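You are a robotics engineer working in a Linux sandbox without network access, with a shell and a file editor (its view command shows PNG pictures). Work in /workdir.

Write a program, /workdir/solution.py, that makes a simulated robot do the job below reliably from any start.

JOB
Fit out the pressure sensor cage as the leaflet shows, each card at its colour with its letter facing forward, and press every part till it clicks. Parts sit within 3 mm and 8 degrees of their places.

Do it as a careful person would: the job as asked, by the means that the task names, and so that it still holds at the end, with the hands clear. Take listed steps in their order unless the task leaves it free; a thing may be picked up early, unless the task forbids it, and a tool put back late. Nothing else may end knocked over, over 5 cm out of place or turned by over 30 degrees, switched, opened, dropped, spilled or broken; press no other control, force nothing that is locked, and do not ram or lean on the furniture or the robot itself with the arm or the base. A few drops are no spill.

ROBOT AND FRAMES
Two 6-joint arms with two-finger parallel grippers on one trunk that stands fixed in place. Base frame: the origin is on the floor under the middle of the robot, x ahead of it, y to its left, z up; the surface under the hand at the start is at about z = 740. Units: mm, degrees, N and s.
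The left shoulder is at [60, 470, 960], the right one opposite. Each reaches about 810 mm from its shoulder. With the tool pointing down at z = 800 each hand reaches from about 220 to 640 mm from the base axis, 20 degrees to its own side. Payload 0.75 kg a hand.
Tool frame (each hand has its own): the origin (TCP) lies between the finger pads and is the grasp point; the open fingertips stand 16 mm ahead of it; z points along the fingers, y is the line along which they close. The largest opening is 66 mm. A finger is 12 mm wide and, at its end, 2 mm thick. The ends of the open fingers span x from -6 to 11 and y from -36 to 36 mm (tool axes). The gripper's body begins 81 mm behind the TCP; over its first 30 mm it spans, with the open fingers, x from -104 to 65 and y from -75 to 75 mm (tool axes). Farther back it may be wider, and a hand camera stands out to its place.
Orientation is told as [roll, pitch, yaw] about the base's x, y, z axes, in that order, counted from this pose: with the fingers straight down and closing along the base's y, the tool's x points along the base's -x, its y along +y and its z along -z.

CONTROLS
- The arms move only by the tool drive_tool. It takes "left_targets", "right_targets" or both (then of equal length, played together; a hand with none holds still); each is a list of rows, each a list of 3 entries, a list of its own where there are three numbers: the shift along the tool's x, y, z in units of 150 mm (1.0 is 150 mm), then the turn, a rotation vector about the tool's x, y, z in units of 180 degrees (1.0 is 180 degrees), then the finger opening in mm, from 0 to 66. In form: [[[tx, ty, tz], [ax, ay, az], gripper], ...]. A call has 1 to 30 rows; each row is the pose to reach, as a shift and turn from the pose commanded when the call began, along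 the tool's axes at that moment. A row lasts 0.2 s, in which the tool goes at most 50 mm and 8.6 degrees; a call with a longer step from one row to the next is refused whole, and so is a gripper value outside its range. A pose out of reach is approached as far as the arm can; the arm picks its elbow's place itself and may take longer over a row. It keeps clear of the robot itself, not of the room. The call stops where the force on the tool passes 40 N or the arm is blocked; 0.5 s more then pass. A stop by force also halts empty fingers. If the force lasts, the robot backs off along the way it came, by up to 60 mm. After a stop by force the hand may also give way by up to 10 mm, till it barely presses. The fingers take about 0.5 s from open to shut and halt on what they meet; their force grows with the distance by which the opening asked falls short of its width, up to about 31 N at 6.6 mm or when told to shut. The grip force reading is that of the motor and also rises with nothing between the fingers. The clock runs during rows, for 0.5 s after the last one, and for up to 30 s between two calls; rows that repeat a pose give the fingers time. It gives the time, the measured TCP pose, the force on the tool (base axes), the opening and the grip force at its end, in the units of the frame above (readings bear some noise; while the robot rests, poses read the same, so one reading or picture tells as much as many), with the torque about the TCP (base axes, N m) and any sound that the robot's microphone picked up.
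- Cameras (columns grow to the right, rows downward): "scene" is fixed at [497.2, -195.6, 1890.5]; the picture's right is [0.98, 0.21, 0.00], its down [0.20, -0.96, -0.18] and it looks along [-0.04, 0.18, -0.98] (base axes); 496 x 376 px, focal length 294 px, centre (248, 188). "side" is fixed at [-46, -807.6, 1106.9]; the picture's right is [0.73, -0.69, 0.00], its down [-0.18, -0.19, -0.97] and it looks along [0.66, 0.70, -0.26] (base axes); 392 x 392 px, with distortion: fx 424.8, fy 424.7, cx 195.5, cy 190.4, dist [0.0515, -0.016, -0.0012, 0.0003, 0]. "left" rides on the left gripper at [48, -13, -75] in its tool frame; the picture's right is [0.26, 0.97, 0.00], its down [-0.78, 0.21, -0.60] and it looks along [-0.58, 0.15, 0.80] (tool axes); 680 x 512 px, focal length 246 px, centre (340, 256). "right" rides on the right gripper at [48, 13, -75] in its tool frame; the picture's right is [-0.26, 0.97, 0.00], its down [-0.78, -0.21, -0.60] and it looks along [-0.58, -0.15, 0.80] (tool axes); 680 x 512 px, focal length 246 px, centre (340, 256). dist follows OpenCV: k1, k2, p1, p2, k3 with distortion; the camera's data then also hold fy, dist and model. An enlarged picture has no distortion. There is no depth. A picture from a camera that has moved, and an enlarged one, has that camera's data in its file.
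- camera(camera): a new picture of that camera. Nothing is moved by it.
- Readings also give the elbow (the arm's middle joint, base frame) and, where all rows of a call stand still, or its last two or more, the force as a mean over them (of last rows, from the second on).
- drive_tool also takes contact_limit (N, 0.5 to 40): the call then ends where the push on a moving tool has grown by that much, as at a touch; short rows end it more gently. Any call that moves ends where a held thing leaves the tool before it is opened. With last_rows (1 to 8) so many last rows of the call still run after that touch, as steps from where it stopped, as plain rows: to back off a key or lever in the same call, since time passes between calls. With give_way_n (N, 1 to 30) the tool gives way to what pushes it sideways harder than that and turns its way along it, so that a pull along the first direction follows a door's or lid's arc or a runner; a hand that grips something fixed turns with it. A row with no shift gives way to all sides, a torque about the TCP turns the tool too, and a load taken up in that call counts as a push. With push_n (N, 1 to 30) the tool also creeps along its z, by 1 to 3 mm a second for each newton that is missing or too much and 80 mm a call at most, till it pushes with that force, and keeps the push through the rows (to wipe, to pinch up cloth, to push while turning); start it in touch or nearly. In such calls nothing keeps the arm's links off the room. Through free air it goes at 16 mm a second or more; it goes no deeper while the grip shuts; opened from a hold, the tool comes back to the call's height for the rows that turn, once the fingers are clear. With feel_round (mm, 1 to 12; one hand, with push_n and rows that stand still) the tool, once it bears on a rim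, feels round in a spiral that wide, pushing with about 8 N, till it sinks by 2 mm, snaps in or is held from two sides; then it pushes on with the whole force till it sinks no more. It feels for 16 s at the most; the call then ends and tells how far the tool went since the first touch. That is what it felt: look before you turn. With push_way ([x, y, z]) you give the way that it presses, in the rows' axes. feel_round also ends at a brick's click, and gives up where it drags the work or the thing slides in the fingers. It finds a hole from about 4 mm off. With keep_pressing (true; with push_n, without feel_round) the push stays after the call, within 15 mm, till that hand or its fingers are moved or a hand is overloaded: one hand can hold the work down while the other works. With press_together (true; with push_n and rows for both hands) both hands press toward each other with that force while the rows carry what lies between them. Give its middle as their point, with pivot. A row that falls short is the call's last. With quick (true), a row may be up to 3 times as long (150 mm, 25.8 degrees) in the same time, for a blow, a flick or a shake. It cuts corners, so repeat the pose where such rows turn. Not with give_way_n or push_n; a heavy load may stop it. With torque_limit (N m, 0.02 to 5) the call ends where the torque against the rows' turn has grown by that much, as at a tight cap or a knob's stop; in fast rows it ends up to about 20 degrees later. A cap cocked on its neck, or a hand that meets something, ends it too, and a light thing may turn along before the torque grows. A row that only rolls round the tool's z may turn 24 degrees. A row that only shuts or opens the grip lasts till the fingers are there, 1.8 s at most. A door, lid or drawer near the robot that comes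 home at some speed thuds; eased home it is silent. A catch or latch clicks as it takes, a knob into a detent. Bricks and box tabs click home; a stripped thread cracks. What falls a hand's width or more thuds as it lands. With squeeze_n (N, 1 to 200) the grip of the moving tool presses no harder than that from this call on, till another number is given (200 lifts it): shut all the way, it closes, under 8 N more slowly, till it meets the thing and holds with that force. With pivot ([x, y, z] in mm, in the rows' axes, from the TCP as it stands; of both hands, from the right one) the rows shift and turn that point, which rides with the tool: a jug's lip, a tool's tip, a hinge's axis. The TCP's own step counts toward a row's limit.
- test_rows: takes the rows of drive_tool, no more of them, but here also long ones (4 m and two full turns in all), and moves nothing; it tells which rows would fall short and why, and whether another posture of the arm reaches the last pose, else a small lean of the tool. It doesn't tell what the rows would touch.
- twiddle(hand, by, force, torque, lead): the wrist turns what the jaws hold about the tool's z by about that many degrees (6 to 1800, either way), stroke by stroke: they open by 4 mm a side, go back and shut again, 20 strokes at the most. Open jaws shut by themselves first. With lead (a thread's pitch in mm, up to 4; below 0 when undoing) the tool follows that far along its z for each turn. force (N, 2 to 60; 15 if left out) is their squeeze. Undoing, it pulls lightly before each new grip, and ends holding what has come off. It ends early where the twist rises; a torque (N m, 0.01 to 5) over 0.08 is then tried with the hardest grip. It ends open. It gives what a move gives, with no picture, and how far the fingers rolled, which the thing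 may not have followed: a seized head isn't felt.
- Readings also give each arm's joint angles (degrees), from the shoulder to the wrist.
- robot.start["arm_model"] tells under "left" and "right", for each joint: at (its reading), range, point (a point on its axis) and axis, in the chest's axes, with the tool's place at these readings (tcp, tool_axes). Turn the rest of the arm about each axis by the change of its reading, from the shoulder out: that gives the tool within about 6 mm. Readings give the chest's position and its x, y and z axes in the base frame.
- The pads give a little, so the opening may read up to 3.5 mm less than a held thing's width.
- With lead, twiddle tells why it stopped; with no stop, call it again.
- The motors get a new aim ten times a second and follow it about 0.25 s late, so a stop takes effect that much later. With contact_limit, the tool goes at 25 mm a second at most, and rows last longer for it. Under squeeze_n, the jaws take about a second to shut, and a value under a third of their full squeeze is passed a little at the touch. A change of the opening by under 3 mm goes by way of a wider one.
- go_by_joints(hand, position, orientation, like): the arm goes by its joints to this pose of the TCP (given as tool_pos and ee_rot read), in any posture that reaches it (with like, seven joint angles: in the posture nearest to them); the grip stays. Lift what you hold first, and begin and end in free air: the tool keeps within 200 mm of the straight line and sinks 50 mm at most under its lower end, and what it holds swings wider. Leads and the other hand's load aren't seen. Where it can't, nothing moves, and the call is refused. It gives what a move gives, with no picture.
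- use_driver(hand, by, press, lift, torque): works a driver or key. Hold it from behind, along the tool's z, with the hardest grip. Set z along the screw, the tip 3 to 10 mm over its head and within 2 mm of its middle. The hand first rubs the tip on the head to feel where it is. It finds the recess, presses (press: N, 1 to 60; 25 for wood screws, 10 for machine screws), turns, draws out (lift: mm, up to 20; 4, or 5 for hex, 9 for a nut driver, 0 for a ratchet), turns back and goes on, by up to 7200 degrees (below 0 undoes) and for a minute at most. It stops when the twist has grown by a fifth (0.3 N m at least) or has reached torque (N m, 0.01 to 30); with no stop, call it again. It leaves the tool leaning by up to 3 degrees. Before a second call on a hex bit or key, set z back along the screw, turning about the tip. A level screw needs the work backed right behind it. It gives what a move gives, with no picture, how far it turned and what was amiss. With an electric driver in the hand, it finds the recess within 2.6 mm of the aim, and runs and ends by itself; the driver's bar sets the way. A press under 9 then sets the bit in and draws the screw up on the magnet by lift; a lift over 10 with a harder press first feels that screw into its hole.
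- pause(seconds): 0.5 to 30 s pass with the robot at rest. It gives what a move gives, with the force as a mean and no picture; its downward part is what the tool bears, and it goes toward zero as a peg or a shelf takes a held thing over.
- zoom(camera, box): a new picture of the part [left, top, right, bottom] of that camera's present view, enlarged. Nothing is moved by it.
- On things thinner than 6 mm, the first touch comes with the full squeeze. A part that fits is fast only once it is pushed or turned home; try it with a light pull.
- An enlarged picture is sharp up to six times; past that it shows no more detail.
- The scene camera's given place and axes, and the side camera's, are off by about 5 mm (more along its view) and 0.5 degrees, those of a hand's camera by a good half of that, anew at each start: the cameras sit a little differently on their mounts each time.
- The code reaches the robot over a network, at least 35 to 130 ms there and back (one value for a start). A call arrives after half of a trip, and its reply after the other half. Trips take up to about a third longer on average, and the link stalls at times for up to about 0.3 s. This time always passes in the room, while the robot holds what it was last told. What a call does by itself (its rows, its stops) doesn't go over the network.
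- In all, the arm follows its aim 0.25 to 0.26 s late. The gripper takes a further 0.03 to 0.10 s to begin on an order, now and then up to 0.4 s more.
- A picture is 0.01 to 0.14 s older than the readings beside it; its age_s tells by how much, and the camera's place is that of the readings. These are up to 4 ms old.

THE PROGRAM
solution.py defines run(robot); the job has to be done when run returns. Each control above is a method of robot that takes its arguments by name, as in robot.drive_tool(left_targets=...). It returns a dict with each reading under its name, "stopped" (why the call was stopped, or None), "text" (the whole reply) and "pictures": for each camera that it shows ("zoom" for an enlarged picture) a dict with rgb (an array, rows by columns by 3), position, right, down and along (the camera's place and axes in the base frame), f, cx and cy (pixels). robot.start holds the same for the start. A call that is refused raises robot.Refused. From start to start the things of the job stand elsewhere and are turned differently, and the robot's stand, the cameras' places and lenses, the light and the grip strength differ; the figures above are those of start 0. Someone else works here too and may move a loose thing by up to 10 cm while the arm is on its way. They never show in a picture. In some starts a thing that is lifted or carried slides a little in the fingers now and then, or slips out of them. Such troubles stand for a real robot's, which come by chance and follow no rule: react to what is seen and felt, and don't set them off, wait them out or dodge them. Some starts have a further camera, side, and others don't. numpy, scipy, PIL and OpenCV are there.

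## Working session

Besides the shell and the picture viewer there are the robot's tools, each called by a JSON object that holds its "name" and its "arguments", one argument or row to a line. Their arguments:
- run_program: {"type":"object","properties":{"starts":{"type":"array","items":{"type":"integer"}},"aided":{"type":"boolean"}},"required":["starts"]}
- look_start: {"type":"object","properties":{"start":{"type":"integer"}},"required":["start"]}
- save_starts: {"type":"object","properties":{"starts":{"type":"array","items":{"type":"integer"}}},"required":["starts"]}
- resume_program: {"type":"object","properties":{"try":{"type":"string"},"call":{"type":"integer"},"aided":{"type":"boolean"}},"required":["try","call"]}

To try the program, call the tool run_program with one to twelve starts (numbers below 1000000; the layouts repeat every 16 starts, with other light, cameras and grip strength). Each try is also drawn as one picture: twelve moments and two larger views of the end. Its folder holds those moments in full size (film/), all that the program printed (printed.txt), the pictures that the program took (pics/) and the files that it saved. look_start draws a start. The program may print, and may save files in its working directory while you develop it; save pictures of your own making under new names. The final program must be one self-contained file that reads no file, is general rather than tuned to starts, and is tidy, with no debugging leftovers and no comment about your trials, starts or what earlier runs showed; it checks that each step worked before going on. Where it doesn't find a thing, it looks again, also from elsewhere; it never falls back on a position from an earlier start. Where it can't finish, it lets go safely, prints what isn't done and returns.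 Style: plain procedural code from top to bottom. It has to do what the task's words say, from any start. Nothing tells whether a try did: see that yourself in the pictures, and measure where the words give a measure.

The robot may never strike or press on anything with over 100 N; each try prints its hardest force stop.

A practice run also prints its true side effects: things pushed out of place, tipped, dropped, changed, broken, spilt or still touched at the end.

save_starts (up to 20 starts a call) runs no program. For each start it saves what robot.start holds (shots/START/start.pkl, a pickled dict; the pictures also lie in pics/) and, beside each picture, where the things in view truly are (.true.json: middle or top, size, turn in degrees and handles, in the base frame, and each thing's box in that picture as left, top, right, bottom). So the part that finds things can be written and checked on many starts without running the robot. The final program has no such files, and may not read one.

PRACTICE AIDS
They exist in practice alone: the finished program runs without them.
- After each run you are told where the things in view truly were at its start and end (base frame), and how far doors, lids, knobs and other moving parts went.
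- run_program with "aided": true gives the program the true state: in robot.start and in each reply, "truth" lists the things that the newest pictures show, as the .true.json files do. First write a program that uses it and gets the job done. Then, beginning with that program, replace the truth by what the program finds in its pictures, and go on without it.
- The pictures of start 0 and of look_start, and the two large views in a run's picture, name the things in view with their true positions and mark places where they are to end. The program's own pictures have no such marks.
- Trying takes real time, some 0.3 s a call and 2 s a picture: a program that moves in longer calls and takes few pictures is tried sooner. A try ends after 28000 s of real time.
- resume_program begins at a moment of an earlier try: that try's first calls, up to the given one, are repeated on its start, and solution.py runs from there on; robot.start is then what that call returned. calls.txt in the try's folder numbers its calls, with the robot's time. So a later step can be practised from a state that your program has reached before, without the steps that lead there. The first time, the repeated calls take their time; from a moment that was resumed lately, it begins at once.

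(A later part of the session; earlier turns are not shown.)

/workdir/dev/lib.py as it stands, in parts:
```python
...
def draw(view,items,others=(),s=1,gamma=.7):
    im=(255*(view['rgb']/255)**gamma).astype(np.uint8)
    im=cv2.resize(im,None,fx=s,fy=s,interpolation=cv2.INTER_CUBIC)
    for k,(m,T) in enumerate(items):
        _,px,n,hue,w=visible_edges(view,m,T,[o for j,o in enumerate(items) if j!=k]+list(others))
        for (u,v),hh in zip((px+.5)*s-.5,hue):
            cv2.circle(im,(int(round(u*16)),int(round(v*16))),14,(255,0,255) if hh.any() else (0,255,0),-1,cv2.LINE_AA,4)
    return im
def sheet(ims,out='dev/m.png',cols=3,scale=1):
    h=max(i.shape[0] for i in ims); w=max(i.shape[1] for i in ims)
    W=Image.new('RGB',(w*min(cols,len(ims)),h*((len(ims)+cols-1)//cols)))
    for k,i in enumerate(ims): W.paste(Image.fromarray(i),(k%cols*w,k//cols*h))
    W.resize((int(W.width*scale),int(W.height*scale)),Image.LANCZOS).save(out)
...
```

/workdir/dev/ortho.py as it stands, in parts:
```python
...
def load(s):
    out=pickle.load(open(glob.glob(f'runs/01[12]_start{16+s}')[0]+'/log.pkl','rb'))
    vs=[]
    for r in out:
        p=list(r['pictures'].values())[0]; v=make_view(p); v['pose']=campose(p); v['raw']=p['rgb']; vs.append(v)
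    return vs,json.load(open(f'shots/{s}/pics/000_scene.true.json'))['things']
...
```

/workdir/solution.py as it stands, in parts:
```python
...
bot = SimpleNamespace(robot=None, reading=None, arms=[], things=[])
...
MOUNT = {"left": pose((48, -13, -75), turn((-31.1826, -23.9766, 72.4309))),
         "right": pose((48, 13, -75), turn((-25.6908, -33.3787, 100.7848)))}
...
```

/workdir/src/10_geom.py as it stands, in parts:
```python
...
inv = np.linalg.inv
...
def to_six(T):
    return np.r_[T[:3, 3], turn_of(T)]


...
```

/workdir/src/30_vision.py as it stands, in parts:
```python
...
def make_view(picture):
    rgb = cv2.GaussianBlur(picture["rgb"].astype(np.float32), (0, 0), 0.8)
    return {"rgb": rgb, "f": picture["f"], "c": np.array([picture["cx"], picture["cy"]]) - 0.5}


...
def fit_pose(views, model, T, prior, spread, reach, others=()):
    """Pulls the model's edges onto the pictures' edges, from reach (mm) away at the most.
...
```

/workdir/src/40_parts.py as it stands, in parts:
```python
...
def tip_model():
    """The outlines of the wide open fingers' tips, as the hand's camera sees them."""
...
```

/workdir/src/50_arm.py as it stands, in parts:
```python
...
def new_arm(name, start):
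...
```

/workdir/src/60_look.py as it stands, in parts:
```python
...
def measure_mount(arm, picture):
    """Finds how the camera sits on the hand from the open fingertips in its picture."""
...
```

```bash
cd /workdir; python - <<'E'
import sys; sys.path.insert(0,'dev')
from lib import *
M=pickle.load(open('dev/mounts.pkl','rb')); ims=[]
for s in (9,15):
    d=pickle.load(open(f'shots/{s}/start.pkl','rb')); bot.reading=d; h='left'
    a=new_arm(h,d); measure_mount(a,d['pictures'][h]); v=make_view(d['pictures'][h])
    print(d['left_gripper_width'],to_six(inv(MOUNT[h])@a.mount),to_six(inv(MOUNT[h])@M[s,h]))
    for m in (a.mount,M[s,h]): ims.append(draw(v,[(tip_model(),inv(m))],s=1.5)[230:620,180:850]); print(fit_pose([v],tip_model(),inv(m),inv(m),np.eye(6)*1e-4,.5)[2:])
sheet(ims,cols=2)
E
```

```text
65.9 [ 0.24 -0.81  0.44  0.03  0.02  0.02] [-1.55  0.13 -6.25  0.02 -0.02  0.  ]
(np.float64(0.7284689854593664), 64)
(np.float64(0.9844140668128454), 64)
66.0 [ 0.22 -2.57  0.86  0.02  0.03  0.03] [-1.48 -1.9  -5.22  0.05  0.02  0.16]
(np.float64(0.7326237490759941), 64)
(np.float64(1.0), 64)
```

View /workdir/dev/m.png

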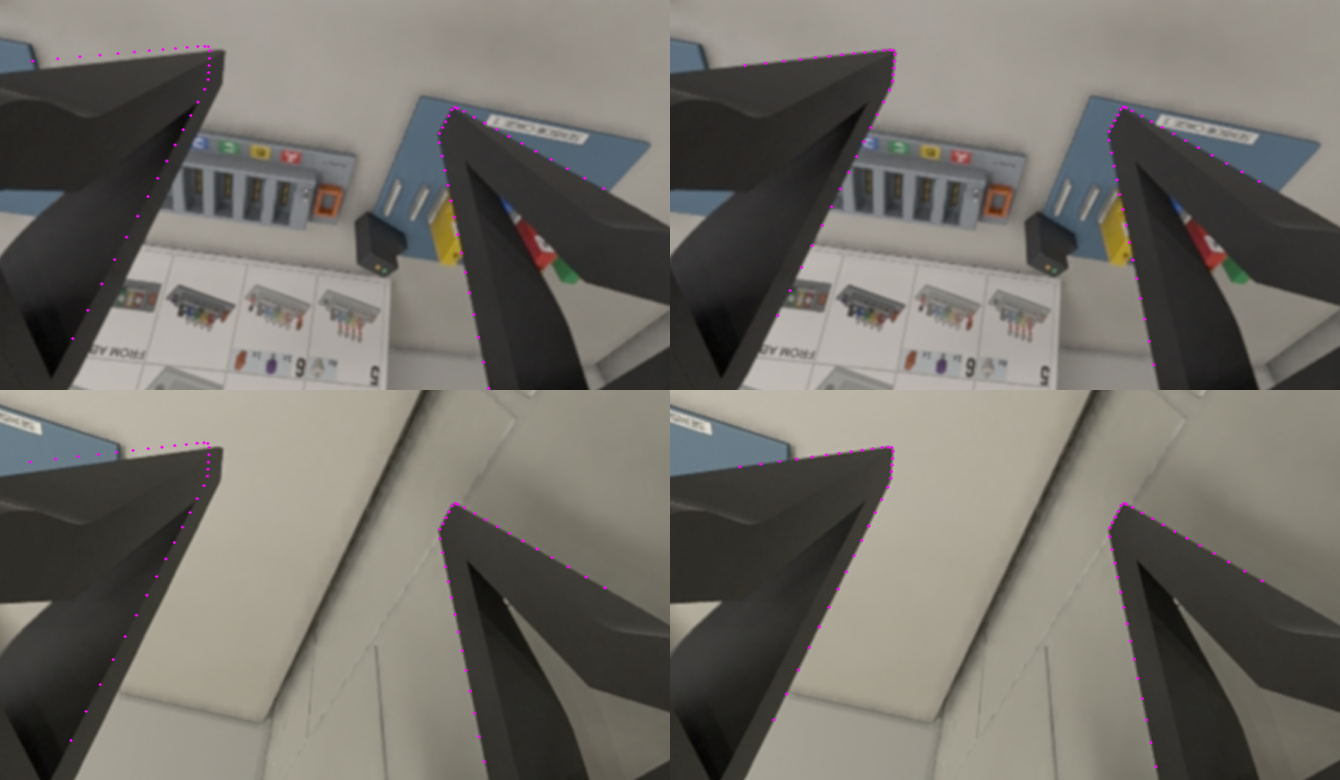

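```bash
cd /workdir && ls && ls src dev runs && wc -l src/*
```

```text
__pycache__
dev
pics
runs
shots
solution.py
src
start0
dev:
armdata.pkl
armdata.py
armfit.py
base0.py
build.sh
cage.pkl
cagefit.py
exp1.py
exp2.py
exp3.py
exp4.py
fing.py
fitfinger.py
lib.py
logs.py
m.png
m2.png
mont.py
mounts.pkl
ortho.py
parfit.py
partfit.py
rect.py
scenes.png

runs:
002_start0
003_start1
004_start1
005_start0
006_start10
006_start12
007_start10
008_start3
008_start4
009_start3
009_start4
010_start3
010_start4
011_start16
011_start17
011_start18
011_start19
011_start20
011_start21
011_start22
011_start23
012_start24
012_start25
012_start26
012_start27
012_start28
012_start29
012_start30
012_start31

src:
10_geom.py
20_model.py
30_vision.py
40_parts.py
50_arm.py
55_room.py
60_look.py
   65 src/10_geom.py
  145 src/20_model.py
  143 src/30_vision.py
  181 src/40_parts.py
  182 src/50_arm.py
   71 src/55_room.py
  150 src/60_look.py
  937 total
```

```bash
cd /workdir && cat src/10_geom.py src/20_model.py src/30_vision.py
```

```text
from functools import lru_cache
from types import SimpleNamespace

import cv2
import numpy as np
from scipy.optimize import least_squares
from scipy.spatial.transform import Rotation

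# ---------------------------------------------------------------- poses
# A pose is a 4 x 4 matrix; lengths are in mm and angles in degrees.

X, Y, Z = np.eye(3)
DOWN = np.diag([-1.0, 1.0, -1.0])  # tool axes with the fingers straight down
inv = np.linalg.inv
norm = np.linalg.norm


def unit(v):
    v = np.asarray(v, float)
    return v / np.maximum(norm(v, axis=-1, keepdims=True), 1e-9)


def turn(vector):
    return Rotation.from_rotvec(vector, degrees=True).as_matrix()


def turn_of(R):
    return Rotation.from_matrix(R[:3, :3]).as_rotvec(degrees=True)


def pose(p=(0, 0, 0), R=None):
    T = np.eye(4)
    T[:3, 3] = p
    if R is not None:
        T[:3, :3] = R
    return T


def flat_pose(x, y, z, yaw=0.0):
    return pose((x, y, z), turn(Z * yaw))


def yaw_of(T):
    return np.degrees(np.arctan2(T[1, 0], T[0, 0]))


def apply(T, points):
    return np.asarray(points, float) @ T[:3, :3].T + T[:3, 3]


def from_six(d):
    return pose(d[:3], turn(d[3:6]))


def to_six(T):
    return np.r_[T[:3, 3], turn_of(T)]


def angle_between(a, b):
    return np.degrees(np.arccos(np.clip(np.sum(unit(a) * unit(b), -1), -1, 1)))


def wrap(angle, period=360.0):
    return (angle + period / 2) % period - period / 2


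# ---------------------------------------------------------------- shape models
# A model holds solids (for hiding) and sample points on its edges (for fitting).
# Each sample is a row: point, tangent, the two faces' normals, rounding, hue, weight.

PLAIN = np.zeros(3)


def hue_of(rgb):
    v = np.log(np.asarray(rgb, float) + 25)
    return unit(v - v.mean())


def edge_rows(points, tangent, n1, n2, rounding=0.0, hue=PLAIN, weight=1.0):
    count = len(points)
    parts = [points, tangent, n1, n2, [rounding], hue, [weight]]
    return np.hstack([np.broadcast_to(np.asarray(a, float), (count, np.shape(a)[-1])) for a in parts])


def line_rows(a, b, n1, n2, spacing, **look):
    a, b = np.asarray(a, float), np.asarray(b, float)
    count = max(2, int(round(norm(b - a) / spacing)))
    t = (np.arange(count)[:, None] + 0.5) / count
    return edge_rows(a + t * (b - a), unit(b - a), n1, n2, **look)


def ring_rows(x, y, z, radius, up, spacing, flat=False, **look):
    a = np.linspace(0, 2 * np.pi, max(12, int(2 * np.pi * radius / spacing)), endpoint=False)
    out = np.stack([np.cos(a), np.sin(a), 0 * a], 1)
    rounding = look.get("rounding", 0.0)
    points = [x, y, z - up * rounding] + (radius - rounding) * out
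    return edge_rows(points, np.cross(Z, out), up * Z, out * (1e-3 if flat else 1), **look)


def new_model(spacing):
    return {"spacing": spacing, "boxes": [], "tubes": [], "rows": [], "marks": []}


def add_box(model, xs, ys, zs, rounding=0.0, edges=True, **look):
    lo, hi = np.sort(np.array([xs, ys, zs], float), 1).T
    model["boxes"].append((lo, hi, rounding))
    for k in range(3 if edges else 0):
        i, j = (k + 1) % 3, (k + 2) % 3
        for si in (-1, 1):
            for sj in (-1, 1):
                a, b = lo + rounding, hi - rounding
                a[i] = b[i] = b[i] if si > 0 else a[i]
                a[j] = b[j] = b[j] if sj > 0 else a[j]
                n1, n2 = si * np.eye(3)[i], sj * np.eye(3)[j]
                model["rows"].append(line_rows(a, b, n1, n2, model["spacing"], rounding=rounding, **look))


def add_tube(model, x, y, zs, radii, rounding=0.0, **look):
    radii = np.broadcast_to(radii, 2)
    model["tubes"].append((x, y, *zs, *radii, rounding, look))
    for z, radius, up in zip(zs, radii, (-1, 1)):
        model["rows"].append(ring_rows(x, y, z, radius, up, model["spacing"], rounding=rounding, **look))


def add_label(model, centre, u, v, **look):
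    """A flat rectangle with half sides u and v that faces along u x v."""
    centre, u, v = (np.asarray(a, float) for a in (centre, u, v))
    face = unit(np.cross(u, v))
    for out, along in ((u, v), (-u, v), (v, u), (-v, u)):
        ends = centre + out - along, centre + out + along
        model["marks"].append(line_rows(*ends, face, 1e-3 * unit(out), model["spacing"], **look))


def add_spot(model, x, y, z, radius, up=1, **look):
    model["marks"].append(ring_rows(x, y, z, radius, up, model["spacing"], flat=True, **look))


def distances(model, points):
    """How far each point is from the model's solids (below 0 inside them)."""
    nearest = np.full(len(points), np.inf)
    excesses = [np.maximum(lo - points, points - hi) for lo, hi, _ in model["boxes"]]
    for x, y, z0, z1, r0, r1, _, _ in model["tubes"]:
        z = points[:, 2]
        radial = norm(points[:, :2] - (x, y), axis=1) - np.interp(z, (z0, z1), (r0, r1))
        excesses.append(np.c_[radial, np.maximum(z0 - z, z - z1)])
    for excess in excesses:
        nearest = np.minimum(nearest, norm(np.maximum(excess, 0), axis=1) + np.minimum(excess.max(1), 0))
    return nearest


def finish_model(model):
    """Drops the edges that are buried or lie flush with a neighbour."""
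    rows = np.vstack(model["rows"])
    n1, n2 = rows[:, 6:9], rows[:, 9:12]
    corner = rows[:, :3] + rows[:, 12:13] * (n1 + n2)
    filled = sum(distances(model, corner + 0.3 * (a * n1 + b * n2)) < 0 for a in (-1, 1) for b in (-1, 1))
    model["rows"] = np.vstack([rows[(filled <= 1) | (filled == 3)]] + model["marks"])
    model["corners"] = corner
    extremes = np.vstack([corner] + [box[:2] for box in model["boxes"]])
    model["bounds"] = np.array([extremes.min(0), extremes.max(0)])
    return model


def hidden_by(model, points, eye):
    """Which points the model's solids hide from the eye (all in the model's frame)."""
    ray = eye - points
    ray[np.abs(ray) < 1e-9] = 1e-9
    hit = np.zeros(len(points), bool)
    for lo, hi, rounding in model["boxes"]:
        slack = 0.12 + 0.32 * rounding
        a, b = (lo + slack - points) / ray, (hi - slack - points) / ray
        hit |= np.maximum(np.minimum(a, b).max(1), 0) < np.minimum(np.maximum(a, b).min(1), 1)
    for x, y, z0, z1, r0, r1, rounding, _ in model["tubes"]:
        slack = 0.12 + 0.32 * rounding
        a, b = (z0 + slack - points[:, 2]) / ray[:, 2], (z1 - slack - points[:, 2]) / ray[:, 2]
        first, last = np.maximum(np.minimum(a, b), 0), np.minimum(np.maximum(a, b), 1)
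        start, way = points[:, :2] - (x, y), ray[:, :2]
        t = np.clip(-np.sum(start * way, 1) / np.sum(way * way, 1), first, last)
        hit |= (first < last) & (norm(start + t[:, None] * way, axis=1) < min(r0, r1) - slack)
    return hit


def outline(model, eye):
    """The edges that face the eye: points, outward directions, hues and weights."""
    rows = [model["rows"]]
    for x, y, z0, z1, r0, r1, rounding, look in model["tubes"]:
        to_eye = eye[:2] - (x, y)
        slope = (r1 - r0) / (z1 - z0)
        cosine = (r0 + slope * (eye[2] - z0)) / max(norm(to_eye), 1e-6)
        for side in (-1, 1) if abs(cosine) < 0.95 else ():
            a = np.arctan2(to_eye[1], to_eye[0]) + side * np.arccos(cosine)
            out = np.array([np.cos(a), np.sin(a), 0])
            ends = [x, y, z0 + rounding] + r0 * out, [x, y, z1 - rounding] + r1 * out
            rows.append(line_rows(*ends, unit(eye - ends[0]), out, model["spacing"], **look))
    rows = np.vstack(rows)
    points, tangent, n1, n2 = (rows[:, k:k + 3] for k in (0, 3, 6, 9))
    view = unit(eye - points)
    face1, face2 = np.sum(n1 * view, 1), np.sum(n2 * view, 1)
    flat = norm(n2, axis=1) < 0.5
    crease = (np.minimum(face1, face2) > 0.02) & ~flat
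    out = unit(np.cross(tangent, view))
    out *= np.where(np.sum(out * np.where(flat[:, None], n2, n1 + n2), 1) < 0, -1, 1)[:, None]
    points = points + rows[:, 12:13] * np.where(crease[:, None], unit(n1 + n2), out)
    hue = np.where(crease[:, None], 0, rows[:, 13:16])
    weight = rows[:, 16] * np.where(crease, 0.6 / (1 + rows[:, 12]), 1)
    seen = np.where(flat, face1 > 0.15, np.maximum(face1, face2) > 0.05)
    seen &= (np.abs(np.sum(tangent * view, 1)) < 0.97) & (weight > 0)
    seen[seen] = ~hidden_by(model, points[seen] + 0.3 * view[seen], eye)
    return points[seen], out[seen], hue[seen], weight[seen]


# ---------------------------------------------------------------- fitting models to pictures
# A view is a picture with its lens; poses of things are given in the camera's frame here.


def make_view(picture):
    rgb = cv2.GaussianBlur(picture["rgb"].astype(np.float32), (0, 0), 0.8)
    return {"rgb": rgb, "f": picture["f"], "c": np.array([picture["cx"], picture["cy"]]) - 0.5}


def project(view, points):
    return view["c"] + view["f"] * points[..., :2] / np.maximum(points[..., 2:], 1.0)


def visible_edges(view, model, T, others=()):
    """Edge samples of the model at T that show in the view: points (model frame), pixels, normals, hues, weights."""
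    points, out, hue, weight = outline(model, inv(T)[:3, 3])
    in_camera = apply(T, points)
    pixels = project(view, in_camera)
    normals = unit(project(view, apply(T, points + 0.01 * out)) - pixels)
    height, width = view["rgb"].shape[:2]
    seen = np.all((pixels > 4) & (pixels < (width - 5, height - 5)), 1) & (in_camera[:, 2] > 15)
    for other, place in others:
        back = inv(place)
        nearer = in_camera[seen] - 0.5 * unit(in_camera[seen])
        seen[seen] = ~hidden_by(other, apply(back, nearer), back[:3, 3])
    return points[seen], pixels[seen], normals[seen], hue[seen], weight[seen]


def edge_peaks(view, pixels, normals, hue, reach):
    """Offsets (pixels, along the normals) and strengths (0 to 1) of the edges near each sample."""
    steps = np.arange(-reach - 2, reach + 3, dtype=np.float32)
    profile = 0
    for side in (-1.3, 0, 1.3):
        at = pixels[:, None] + steps[:, None] * normals[:, None] + side * (normals[:, None, ::-1] * (1, -1))
        profile = profile + cv2.remap(view["rgb"], at.astype(np.float32), None, cv2.INTER_LINEAR,
                                      borderMode=cv2.BORDER_REPLICATE) / 3
    outer, inner = profile[:, 2:], profile[:, :-2]
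    change = (inner - outer) / (0.5 * (inner + outer) + 25)
    tinted = norm(hue, axis=1)[:, None] > 0
    strength = np.where(tinted, 1.5 * np.einsum("nlc,nc->nl", change, hue), norm(change, axis=2) / 1.7)
    sharp = norm(inner - outer, axis=2)
    before, middle, after = sharp[:, :-2], sharp[:, 1:-1], sharp[:, 2:]
    peak = (middle >= before) & (middle > after)
    offsets = steps[2:-2] + np.where(peak, 0.5 * (before - after) / np.minimum(before - 2 * middle + after, -1e-6), 0)
    strength = np.maximum(strength[:, 1:-1] - 0.008, 0) * peak
    return offsets, strength / (strength + 0.06)


def pixel_jacobian(view, T, points, normals):
    """How each sample moves along its normal for a small shift and turn in the model's frame."""
    p = apply(T, points)
    along = view["f"] / p[:, 2:] * np.c_[normals, -np.sum(normals * p[:, :2], 1) / p[:, 2]] @ T[:3, :3]
    return np.c_[along, np.radians(np.cross(points, along))]


def fit_pose(views, model, T, prior, spread, reach, others=()):
    """Pulls the model's edges onto the pictures' edges, from reach (mm) away at the most.

    The pose is held near the prior by its covariance (spread). Gives the pose, the information
    matrix of the pictures alone, the share of edges that were found and their number.
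    """
    stiffness = inv(spread)
    information, share, count = np.zeros((6, 6)), 0.0, 0
    for stage in (1.0, 0.45, 0.2, 0.0):
        samples = []
        for view in views:
            points, pixels, normals, hue, weight = visible_edges(view, model, T, others)
            if len(points) > 5:
                scale = view["f"] / np.median(apply(T, points)[:, 2])
                finest = max(0.8, 0.16 * scale)
                width = max(finest, 0.5 * stage * reach * scale)
                peaks = edge_peaks(view, pixels, normals, hue, int(2.5 * width) + 2)
                samples.append((view, points, pixels, normals, weight, peaks, width, finest, scale))
        if not samples:
            return T, np.zeros((6, 6)), 0.0, 0
        for shrink in (1.0, 1.0, 0.8, 0.65, 0.5):
            information, pull, found, total, count = np.zeros((6, 6)), np.zeros(6), 0.0, 0.0, 0
            for view, points, pixels, normals, weight, (offsets, strength), width, finest, scale in samples:
                now = np.sum((project(view, apply(T, points)) - pixels) * normals, 1)
                sigma = max(finest, width * shrink)
                gaps = offsets - now[:, None]
                likely = strength * np.exp(-0.5 * (gaps / sigma) ** 2)
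                mass = likely.sum(1)
                gap = np.sum(likely * gaps, 1) / (mass + 1e-9)
                trust = weight * mass / (mass + 0.25) / (6 * max(sigma, 0.25 * scale) ** 2)
                J = pixel_jacobian(view, T, points, normals)
                information += J.T @ (trust[:, None] * J)
                pull += J.T @ (trust * gap)
                found += weight @ np.minimum(likely.max(1) / 0.3, 1)
                total += weight.sum()
                count += len(points)
            share = found / total
            step = np.linalg.solve(information + stiffness, pull - stiffness @ to_six(inv(prior) @ T))
            T = T @ from_six(step)
    return T, information, share, count


def response_maps(view, hues, shrink):
    """Edge strength for each hue and each of 16 directions, on a reduced picture."""
    small = cv2.resize(view["rgb"], None, fx=1 / shrink, fy=1 / shrink, interpolation=cv2.INTER_AREA)
    logs = np.log(small + 25)
    gx, gy = (cv2.Sobel(logs, cv2.CV_32F, *d, scale=0.25) for d in ((1, 0), (0, 1)))
    maps = {}
    for key, hue in enumerate(hues):
        a, b = (1.5 * g @ hue.astype(np.float32) if hue.any() else g.mean(2) for g in (gx, gy))
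        size = np.hypot(a, b) + 1e-6
        for k in range(16):
            along = -(a * np.float32(np.cos(k * np.pi / 8)) + b * np.float32(np.sin(k * np.pi / 8))) / size
            along = np.maximum(along, 0) if hue.any() else np.abs(along)
            value = along ** 6 * size / (size + 0.08)
            maps[key, k] = cv2.GaussianBlur(cv2.dilate(value, np.ones((2, 2), np.uint8)), (3, 3), 0.7)
    return maps


def search_pose(view, model, guesses, span, others=(), grain=1.0, best=1):
    """Slides each guess across the picture by up to span (mm); gives the best (score, pose) pairs."""
    centre = model["rows"][:, :3].mean(0)
    scale = view["f"] / max(apply(guesses[0], centre)[2], 20)
    shrink = max(1.0, grain * scale)
    reach = int(span * scale / shrink) + 1
    hues = np.unique(np.vstack([PLAIN, model["rows"][:, 13:16]]), axis=0)
    maps = {key: np.pad(m, reach + 1, constant_values=0.1) for key, m in response_maps(view, hues, shrink).items()}
    away = np.hypot(*np.mgrid[-reach:reach + 1, -reach:reach + 1]) / reach
    results = []
    for T in guesses:
        _, pixels, normals, hue, weight = visible_edges(view, model, T, others)
        if len(pixels) < 8:
            continue
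        chosen = slice(None, None, len(pixels) // 400 + 1)
        cells = ((pixels[chosen] + 0.5) / shrink).astype(int) + 1
        bins = np.round(np.arctan2(normals[chosen, 1], normals[chosen, 0]) * 8 / np.pi).astype(int) % 16
        keys = np.argmin(norm(hue[chosen, None] - hues, axis=2), 1)
        score = np.zeros(away.shape, np.float32)
        for (u, v), k, key, w in zip(cells, bins, keys, weight[chosen]):
            score += np.float32(w) * maps[key, k][v:v + 2 * reach + 1, u:u + 2 * reach + 1]
        score *= (1 - 0.1 * away ** 2) / weight[chosen].sum()
        row, column = np.unravel_index(score.argmax(), score.shape)
        middle = apply(T, centre)
        moved = middle + np.array([column - reach, row - reach, 0]) * shrink * middle[2] / view["f"]
        results.append((float(score.max()), pose(moved - middle) @ T))
    return sorted(results, key=lambda pair: -pair[0])[:best]
```

```bash
cd /workdir && cat src/40_parts.py src/50_arm.py
```

```text
# ---------------------------------------------------------------- the things of the job

RGB = {"red": (190, 40, 35), "yellow": (220, 180, 25), "green": (35, 140, 65), "blue": (30, 70, 185),
       "orange": (215, 95, 30), "purple": (105, 50, 150), "board": (70, 105, 140), "brass": (170, 130, 55)}
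HUE = {name: hue_of(rgb) for name, rgb in RGB.items()}
DARK, BRIGHT = -np.ones(3) / 2.6, np.ones(3) / 2.6


@lru_cache(maxsize=None)
def finger_model(opening):
    """Both fingers in the tool frame, as stacked boxes that hide what lies behind them."""
    model = new_model(2.0)
    for side in (-1, 1):
        def across(*ys):
            return side * (opening / 2 + np.array(ys))
        for z in np.arange(16.0, -58, -5.3):
            back = 20.5 - z
            add_box(model, (-2 - 0.365 * back, 9 + 0.2 * back), across(0.1 * back - 0.9, min(2.4 + 0.445 * back, 27)),
                    (z - 5.6, z), edges=False)
        add_box(model, (10, 25), across(4.5, 27), (-59, -38), edges=False)
        add_box(model, (10, 28.5), across(5, 27), (-57, -44), edges=False)
        add_box(model, (-22, 22), across(5, 28), (-80, -57), edges=False)
    return model


# The cage's frame: on the table under the plate's middle, x toward its back, y to the left.
SLOT_X, PLATE_TOP, RACK_TOP = 7.3, 14.0, 34.8
SLOT_Y = {"red": 70.05, "yellow": 37.05, "green": 4.0, "blue": -29.0, "black": -66.05}
PIN_X, PIN_Y, COLLAR_TOP, PIN_TOP = -16.9, 93.0, 39.8, 51.5
SOCKET_Y, SOCKET_TOP, HOLDER_TOP = 120.2, 25.7, 31.3
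CARD_TOP, NIPPLE_X, BOARD_TOP = 66.0, 12.0, 8.0


def cage_model():
    model = new_model(3.5)
    add_box(model, (-55.2, 55.2), (-140, 140), (0.5, PLATE_TOP), rounding=1.4)
    rack = (PLATE_TOP, RACK_TOP)
    add_box(model, (-33, -27.5), (-100, 100), rack)
    add_box(model, (42.4, 48.1), (-100, 100), rack)
    ends = [100]
    for name, y in SLOT_Y.items():
        half = 13.75 if name == "black" else 9.75
        ends += [y + half, y - half]
        add_label(model, (-44.3, y, PLATE_TOP + 0.1), 8.15 * X, (half + 1.1) * Y, hue=HUE.get(name, DARK), weight=1.5)
        for side in (-1, 1):
            strip = [(x, y + 4 * side, PLATE_TOP + 0.1) for x in (-16, 30)]
            model["marks"].append(line_rows(*strip, Z, 1e-3 * side * Y, 3.5, hue=DARK, weight=0.5))
    for wall in np.reshape(ends + [-100], (6, 2)):
        add_box(model, (-27.5, 42.4), wall, rack)
    socket = (PLATE_TOP, SOCKET_TOP)
    for side in (-1, 1):
        add_box(model, SLOT_X + side * np.array([16.9, 21.1]), (SOCKET_Y - 13, SOCKET_Y + 13), socket)
        add_box(model, (SLOT_X - 16.9, SLOT_X + 16.9), SOCKET_Y + side * np.array([8.75, 13]), socket)
        add_tube(model, PIN_X, side * PIN_Y, (RACK_TOP, COLLAR_TOP), 5.7, weight=0.6)
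        add_tube(model, PIN_X, side * PIN_Y, (COLLAR_TOP, PIN_TOP - 0.6), 3.0, rounding=1.0, weight=0.6)
    add_tube(model, SLOT_X, -SOCKET_Y, (PLATE_TOP, HOLDER_TOP), 10.35, hue=DARK)
    add_spot(model, SLOT_X, -SOCKET_Y, HOLDER_TOP + 0.1, 4.6, hue=DARK)
    return finish_model(model)


def board_model(side):
    """The left board (side 1) has rails for the cards, the right one pegs and a block."""
    model = new_model(5.0)
    add_box(model, (-120, 120), (-130, 130), (0, BOARD_TOP), rounding=1.0, hue=HUE["board"])
    add_label(model, (-110.5, 0, BOARD_TOP + 0.1), 6.2 * X, 55 * Y, weight=0.5)
    if side > 0:
        for y in (113, 87, 63, 37, 13, -13, -37, -63, -85, -119):
            add_box(model, (-14, 34), (y - 2, y + 2), (BOARD_TOP, 20), edges=False)
    else:
        add_box(model, (-77, -53), (-67, -43), (BOARD_TOP, 26), edges=False)
        for y in (90, 30, -30, -90):
            add_box(model, (2.5, 7.5), (y - 2.5, y + 2.5), (BOARD_TOP, 15), edges=False)
    return finish_model(model)


# The parts' frames: at the middle of the foot, with the axes that they have in the cage.


def card_model(colour):
    model = new_model(2.0)
    half, look = (13, {"hue": DARK, "rounding": 2.2}) if colour == "black" else (9, {"hue": HUE[colour], "rounding": 1.7})
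    add_box(model, (-34, 34), (-half, half), (0, 26), **look)
    add_box(model, (-10, 34), (-half, half), (18, CARD_TOP), **look)
    add_label(model, (-10.1, 0, 51), 10 * Z, 7 * Y, hue=BRIGHT)
    if colour == "black":
        add_spot(model, 2, 0, CARD_TOP + 0.3, 2, hue=HUE["green"])
        add_spot(model, 12, 0, CARD_TOP + 0.3, 2, hue=HUE["orange"])
    else:
        add_tube(model, NIPPLE_X, 0, (CARD_TOP, CARD_TOP + 8), 3, rounding=0.7)
    return finish_model(model)


def bar_model():
    model = new_model(3.0)
    add_box(model, (-7, 7), (-104, 104), (0, 8.2))
    add_box(model, (-5.8, 5.8), (-12.7, 12.7), (7.2, 33.5), rounding=2.3, hue=DARK, weight=2.0)
    for side in (-1, 1):
        add_spot(model, 0, side * PIN_Y, 8.25, 3.65)
    return finish_model(model)


def filter_model():
    model = new_model(1.2)
    add_tube(model, 0, 0, (0, 12), 6.5)
    add_tube(model, 0, 0, (12, 21), 10.5, rounding=0.6)
    add_tube(model, 0, 0, (21, 26), 2.8, weight=0.6)
    add_tube(model, 0, 0, (26, 33.5), (3.55, 2.3), weight=0.6)
    return finish_model(model)


def terminal_model():
    model = new_model(1.5)
    add_box(model, (-16, 16), (-8, 8), (0, 35.7), rounding=1.6, hue=HUE["orange"])
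    for x in (-9.5, 0, 9.5):
        add_spot(model, x, 0, 36.15, 3, hue=-HUE["orange"])
    return finish_model(model)


def fuse_model():
    model = new_model(1.2)
    add_tube(model, 0, 0, (0, 16), 4)
    add_tube(model, 0, 0, (16, 34), 9.5, rounding=1.5, hue=HUE["purple"])
    return finish_model(model)


def platform_model():
    model = new_model(200.0)
    add_box(model, (-300, 178), (-620, 620), (700, 838))
    return finish_model(model)


def tip_model():
    """The outlines of the wide open fingers' tips, as the hand's camera sees them."""
    model = new_model(1.5)
    front, edge, rear = np.array([(8.52, 33, 15.39), (8.32, 34.79, 15.39), (-1.33, 32.83, 14.96)])
    heel, knuckle, middle = np.array([(-23.19, 38.96, -45), (15.83, 51.58, -22.4), (0, 41, -12)])
    for side in (-1, 1):
        for a, b in ((front, rear), (rear, heel), (edge, knuckle), (edge, front)):
            a, b, inner = np.array([a, b, middle]) * (1, side, 1)
            face = unit(np.array([48, 0, -75]) - a)
            out = unit(np.cross(b - a, face))
            out *= np.sign(out @ (a - inner))
            model["rows"].append(line_rows(a, b, face, 1e-3 * out, np.sqrt(norm(b - a) / 3), hue=DARK))
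    return finish_model(model)


def new_thing(name, model, **more):
    return SimpleNamespace(**{"name": name, "model": model, "pose": None, "seated": False, "turns": [0], **more})


def new_part(name, model, seat, depth, grips, rests, turns=(0,)):
    """A part goes depth mm into its seat (cage frame) and looks the same after each of its turns.

    A grip is the point between the pads, the closing axis, the width and a cost.
    A rest is a turn from upright in which the part can lie.
    """
    rests = [pose(R=turn(v)) for v in [0 * Z] + rests]
    rests = [pose(-Z * apply(T, model["corners"])[:, 2].min()) @ T for T in rests]
    return new_thing(name, model, seat=flat_pose(*seat), depth=depth, grips=grips, rests=rests, turns=list(turns))


def new_parts():
    """The parts in the leaflet's order."""
    parts, round_part = [], range(0, 360, 15)
    for colour, y in SLOT_Y.items():
        grips = [((12, 0, 54), Y, 26 if colour == "black" else 18, 0), ((12, 0, 54), X, 44, 12)]
        parts.append(new_part(colour + " card", card_model(colour), (SLOT_X, y, PLATE_TOP), RACK_TOP - PLATE_TOP,
                              grips, [90 * X, -90 * X, 90 * Y]))
    grips = [((0, 0, 23), Y, 25.4, 0), ((0, 0, 23), X, 11.6, 6)]
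    parts.append(new_part("lock bar", bar_model(), (PIN_X, 0, COLLAR_TOP), PIN_TOP - COLLAR_TOP, grips, [92 * Y], (0, 180)))
    for colour in list(SLOT_Y)[:4]:
        seat = SLOT_X + NIPPLE_X, SLOT_Y[colour], PLATE_TOP + CARD_TOP
        parts.append(new_part(f"filter of the {colour} card", filter_model(), seat, 8, [((0, 0, 16.5), Y, 21, 0)],
                              [90 * Y], round_part))
    grips = [((0, 0, 26), Y, 16, 0), ((0, 0, 26), X, 32, 3)]
    parts.append(new_part("terminal block", terminal_model(), (SLOT_X, SOCKET_Y, PLATE_TOP), SOCKET_TOP - PLATE_TOP,
                          grips, [90 * X, 90 * Y, 180 * X], (0, 180)))
    parts.append(new_part("fuse carrier", fuse_model(), (SLOT_X, -SOCKET_Y, HOLDER_TOP - 16), 16,
                          [((0, 0, 26), Y, 19, 0)], [90 * Y, 180 * Y], round_part))
    return parts

# ---------------------------------------------------------------- the arms
# Joint angles here are: heading, shoulder, elbow, forearm roll, wrist pitch, wrist roll.

bot = SimpleNamespace()  # the robot, its last reading, its arms and the things on the table
TABLE = 740.0
FLANGE = np.array([-Z, Y, X]).T
MOUNT = {"left": pose((48, -13, -75), turn((-31.1826, -23.9766, 72.4309))),
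         "right": pose((48, 13, -75), turn((-25.6908, -33.3787, 100.7848)))}
LENS = {"f": 246.3, "size": np.array([680, 512])}


def about(axis, angle):
    c, s = np.cos(np.radians(angle)), np.sin(np.radians(angle))
    i, j = (axis + 1) % 3, (axis + 2) % 3
    R = np.eye(3)
    R[i, i], R[i, j], R[j, i], R[j, j] = c, -s, s, c
    return R


def chain(arm, q):
    """The tool's pose at these joint angles, and a point and the direction of each joint's axis."""
    R, p, points, axes = np.eye(3), arm.shoulder, [], []
    for axis, angle, length in zip((2, 1, 1, 0, 1, 0), q, arm.links):
        points.append(p)
        axes.append(R[:, axis])
        R = R @ about(axis, angle)
        p = p + length * R[:, 0]
    return pose(p, R @ FLANGE), np.array(points), np.array(axes)


def tool_of(arm, q):
    return chain(arm, q)[0]


def joints_of(arm, T):
    _, upper, fore, _, _, hand = arm.links
    d = T[:3, 3] - hand * T[:3, 2] - arm.shoulder
    elbow = np.arccos(np.clip((d @ d - upper ** 2 - fore ** 2) / (2 * upper * fore), -1, 1))
    lift = -np.arcsin(d[2] / norm(d)) - np.arctan2(fore * np.sin(elbow), upper + fore * np.cos(elbow))
    q = np.degrees([np.arctan2(d[1], d[0]), lift, elbow])
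    W = (about(2, q[0]) @ about(1, q[1] + q[2])).T @ T[:3, :3] @ FLANGE.T
    wrist = np.arctan2(W[1, 0], -W[2, 0]), np.arccos(np.clip(W[0, 0], -1, 1)), np.arctan2(W[0, 1], W[0, 2])
    return np.r_[q, np.degrees(wrist)]


def jacobian(arm, q, point):
    """Shift of the point (mm) and turn of the tool (degrees) for a degree of each joint."""
    _, points, axes = chain(arm, q)
    return np.c_[np.radians(np.cross(axes, point - points)), axes].T


def new_arm(name, start):
    spec = start["arm_model"][name]
    points = np.array(spec["point"] + [spec["tcp"]])[[1, 3, 5, 7]]
    upper, fore, hand = norm(np.diff(points, axis=0), axis=1)
    chest = pose(start["chest position"], np.transpose(start["chest axes"]))
    arm = SimpleNamespace(name=name, shoulder=apply(chest, points[0]), links=(0, upper, fore, 0, 0, hand),
                          mount=MOUNT[name], error=np.zeros(18), sights=[], sag=SAG.copy(), slack=np.zeros(6),
                          opening=66.0, held=None, hold=None)
    arm.aim = read_joints(arm)
    return arm


def sensed(arm, key):
    return np.array(bot.reading[f"{arm.name}_{key}"])


def read_joints(arm):
    R = Rotation.from_euler("xyz", sensed(arm, "ee_rot"), degrees=True).as_matrix() @ DOWN
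    return joints_of(arm, pose(sensed(arm, "tool_pos"), R))


def true_tool(arm, q, error=None):
    """Where the tool really is at these readings; the error holds joint, shoulder and tool offsets."""
    joints, base, tool = np.reshape(arm.error if error is None else error, (3, 6))
    return pose(arm.shoulder) @ from_six(base) @ pose(-arm.shoulder) @ tool_of(arm, q + joints) @ from_six(tool)


def joints_for(arm, T):
    joints, base, tool = arm.error.reshape(3, 6)
    back = pose(arm.shoulder) @ inv(from_six(base)) @ pose(-arm.shoulder)
    return joints_of(arm, back @ T @ inv(from_six(tool))) - joints


def tool_pose(arm):
    return true_tool(arm, read_joints(arm))


# ---------------------------------------------------------------- moving
# A joint's aim leads the joint by its sag, which is learnt, and by the slack taken up in its dead band.

PLAY = np.array([0.24, 0.6, 0.2, 0.08, 0.12, 0.18])  # half of each dead band
SAG = np.array([0.0, -0.6, -0.2, 0.0, 0.0, 0.0])
STIFFNESS = np.array([1.0, 4.0, 2.6, 1.0, 1.15, 0.2])  # N m for a degree


def drive(arm, aims, free=True, **options):
    """Runs the joints' aims as rows and tells whether all of them ran.

    With free, nothing holds the hand back, so that the sag can be read from where it ends.
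    """
    path = [arm.aim]
    for aim in aims:
        step = to_six(inv(tool_of(arm, path[-1])) @ tool_of(arm, aim))
        path += list(np.linspace(path[-1], aim, 2 + int(max(norm(step[:3]) / 44, norm(step[3:]) / 7.5)))[1:])
    while len(path) > 1:
        start = inv(tool_of(arm, path[0]))
        steps = np.array([to_six(start @ tool_of(arm, q)) for q in path[1:31]])
        count = int(np.sum(np.cumprod(norm(steps[:, 3:], axis=1) < 160)))
        rows = [[list(d[:3] / 150), list(d[3:] / 180), float(arm.opening)] for d in steps[:count]]
        bot.reading = bot.robot.drive_tool(**{arm.name + "_targets": rows}, **options)
        if bot.reading["stopped"] or "out of reach" in bot.reading["text"]:
            arm.aim, arm.slack = read_joints(arm) + arm.sag, np.zeros(6)
            return False
        for change in np.diff(path[:count + 1], axis=0):
            arm.slack = np.clip(arm.slack + change, -PLAY, PLAY)
        path = path[count:]
        arm.aim = path[0]
    if free:
        arm.sag += 0.8 * (arm.aim - read_joints(arm) - arm.slack - arm.sag)
    return True


def aim_for(arm, q, change):
    return q + arm.sag + np.clip(change / 0.08, -1, 1) * PLAY


def between(arm, q, goal, part):
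    """Joint angles on the way from q to the goal, with the tool on a straight line."""
    start, end = tool_of(arm, q)[:3, 3], tool_of(arm, goal)[:3, 3]
    return joints_of(arm, pose(start + part * (end - start), tool_of(arm, q + part * (goal - q))[:3, :3]))


def move(arm, *poses, speed=190, rest=1, **options):
    """Takes the tool through the poses in straight lines (speed in mm a second)."""
    aims, q = [], read_joints(arm)
    for T in poses:
        goal = joints_for(arm, T)
        length = norm(tool_of(arm, goal)[:3, 3] - tool_of(arm, q)[:3, 3])
        count = int(max(length / (0.2 * speed), np.abs(goal - q).max() / 6.5)) + 1
        way = [q] + [between(arm, q, goal, k / count) for k in range(1, count)] + [goal]
        aims += [aim_for(arm, b, b - a) for a, b in zip(way, way[1:])]
        q = goal
    return drive(arm, aims + aims[-1:] * rest, **options)


def nudge(arm, T, point, **options):
    """One small step toward the pose, most exact at the point (tool frame)."""
    q, now = read_joints(arm), tool_pose(arm)
    miss = np.r_[apply(T, point) - apply(now, point), turn_of(T @ inv(now))]
    weight = np.array([6, 6, 2.5, 2, 2, 3])
    J = jacobian(arm, q + arm.error[:6], apply(now, point)) * weight[:, None]
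    change = np.linalg.solve(J.T @ J + np.diag([3, 3, 3, 1, 1, 1]), J.T @ (miss * weight))
    return drive(arm, [aim_for(arm, q + change, change)], **options)


def miss_of(arm, T, point):
    return apply(tool_pose(arm), point) - apply(T, point)


def settle(arm, T, point, across, height=1.5, tries=6):
    """Nudges till the point is within so many mm of where the pose puts it, across and in height."""
    for _ in range(tries):
        miss = miss_of(arm, T, point)
        if norm(miss[:2]) < across and abs(miss[2]) < height and norm(turn_of(T @ inv(tool_pose(arm)))) < 1.0:
            return True
        if not nudge(arm, T, point):
            break
    return False


def set_opening(arm, opening, rows=2, **options):
    arm.opening = opening
    return drive(arm, [arm.aim] * rows, free=False, **options)


def push(arm, point, force):
    """Leans on the point (tool frame) with a force (N, base axes), each joint by its share."""
    q = read_joints(arm)
    torque = np.degrees(jacobian(arm, q, apply(tool_of(arm, q), point))[:3].T @ force) / 1000
    return drive(arm, [aim_for(arm, q + torque / STIFFNESS, torque)] * 2, free=False)
```

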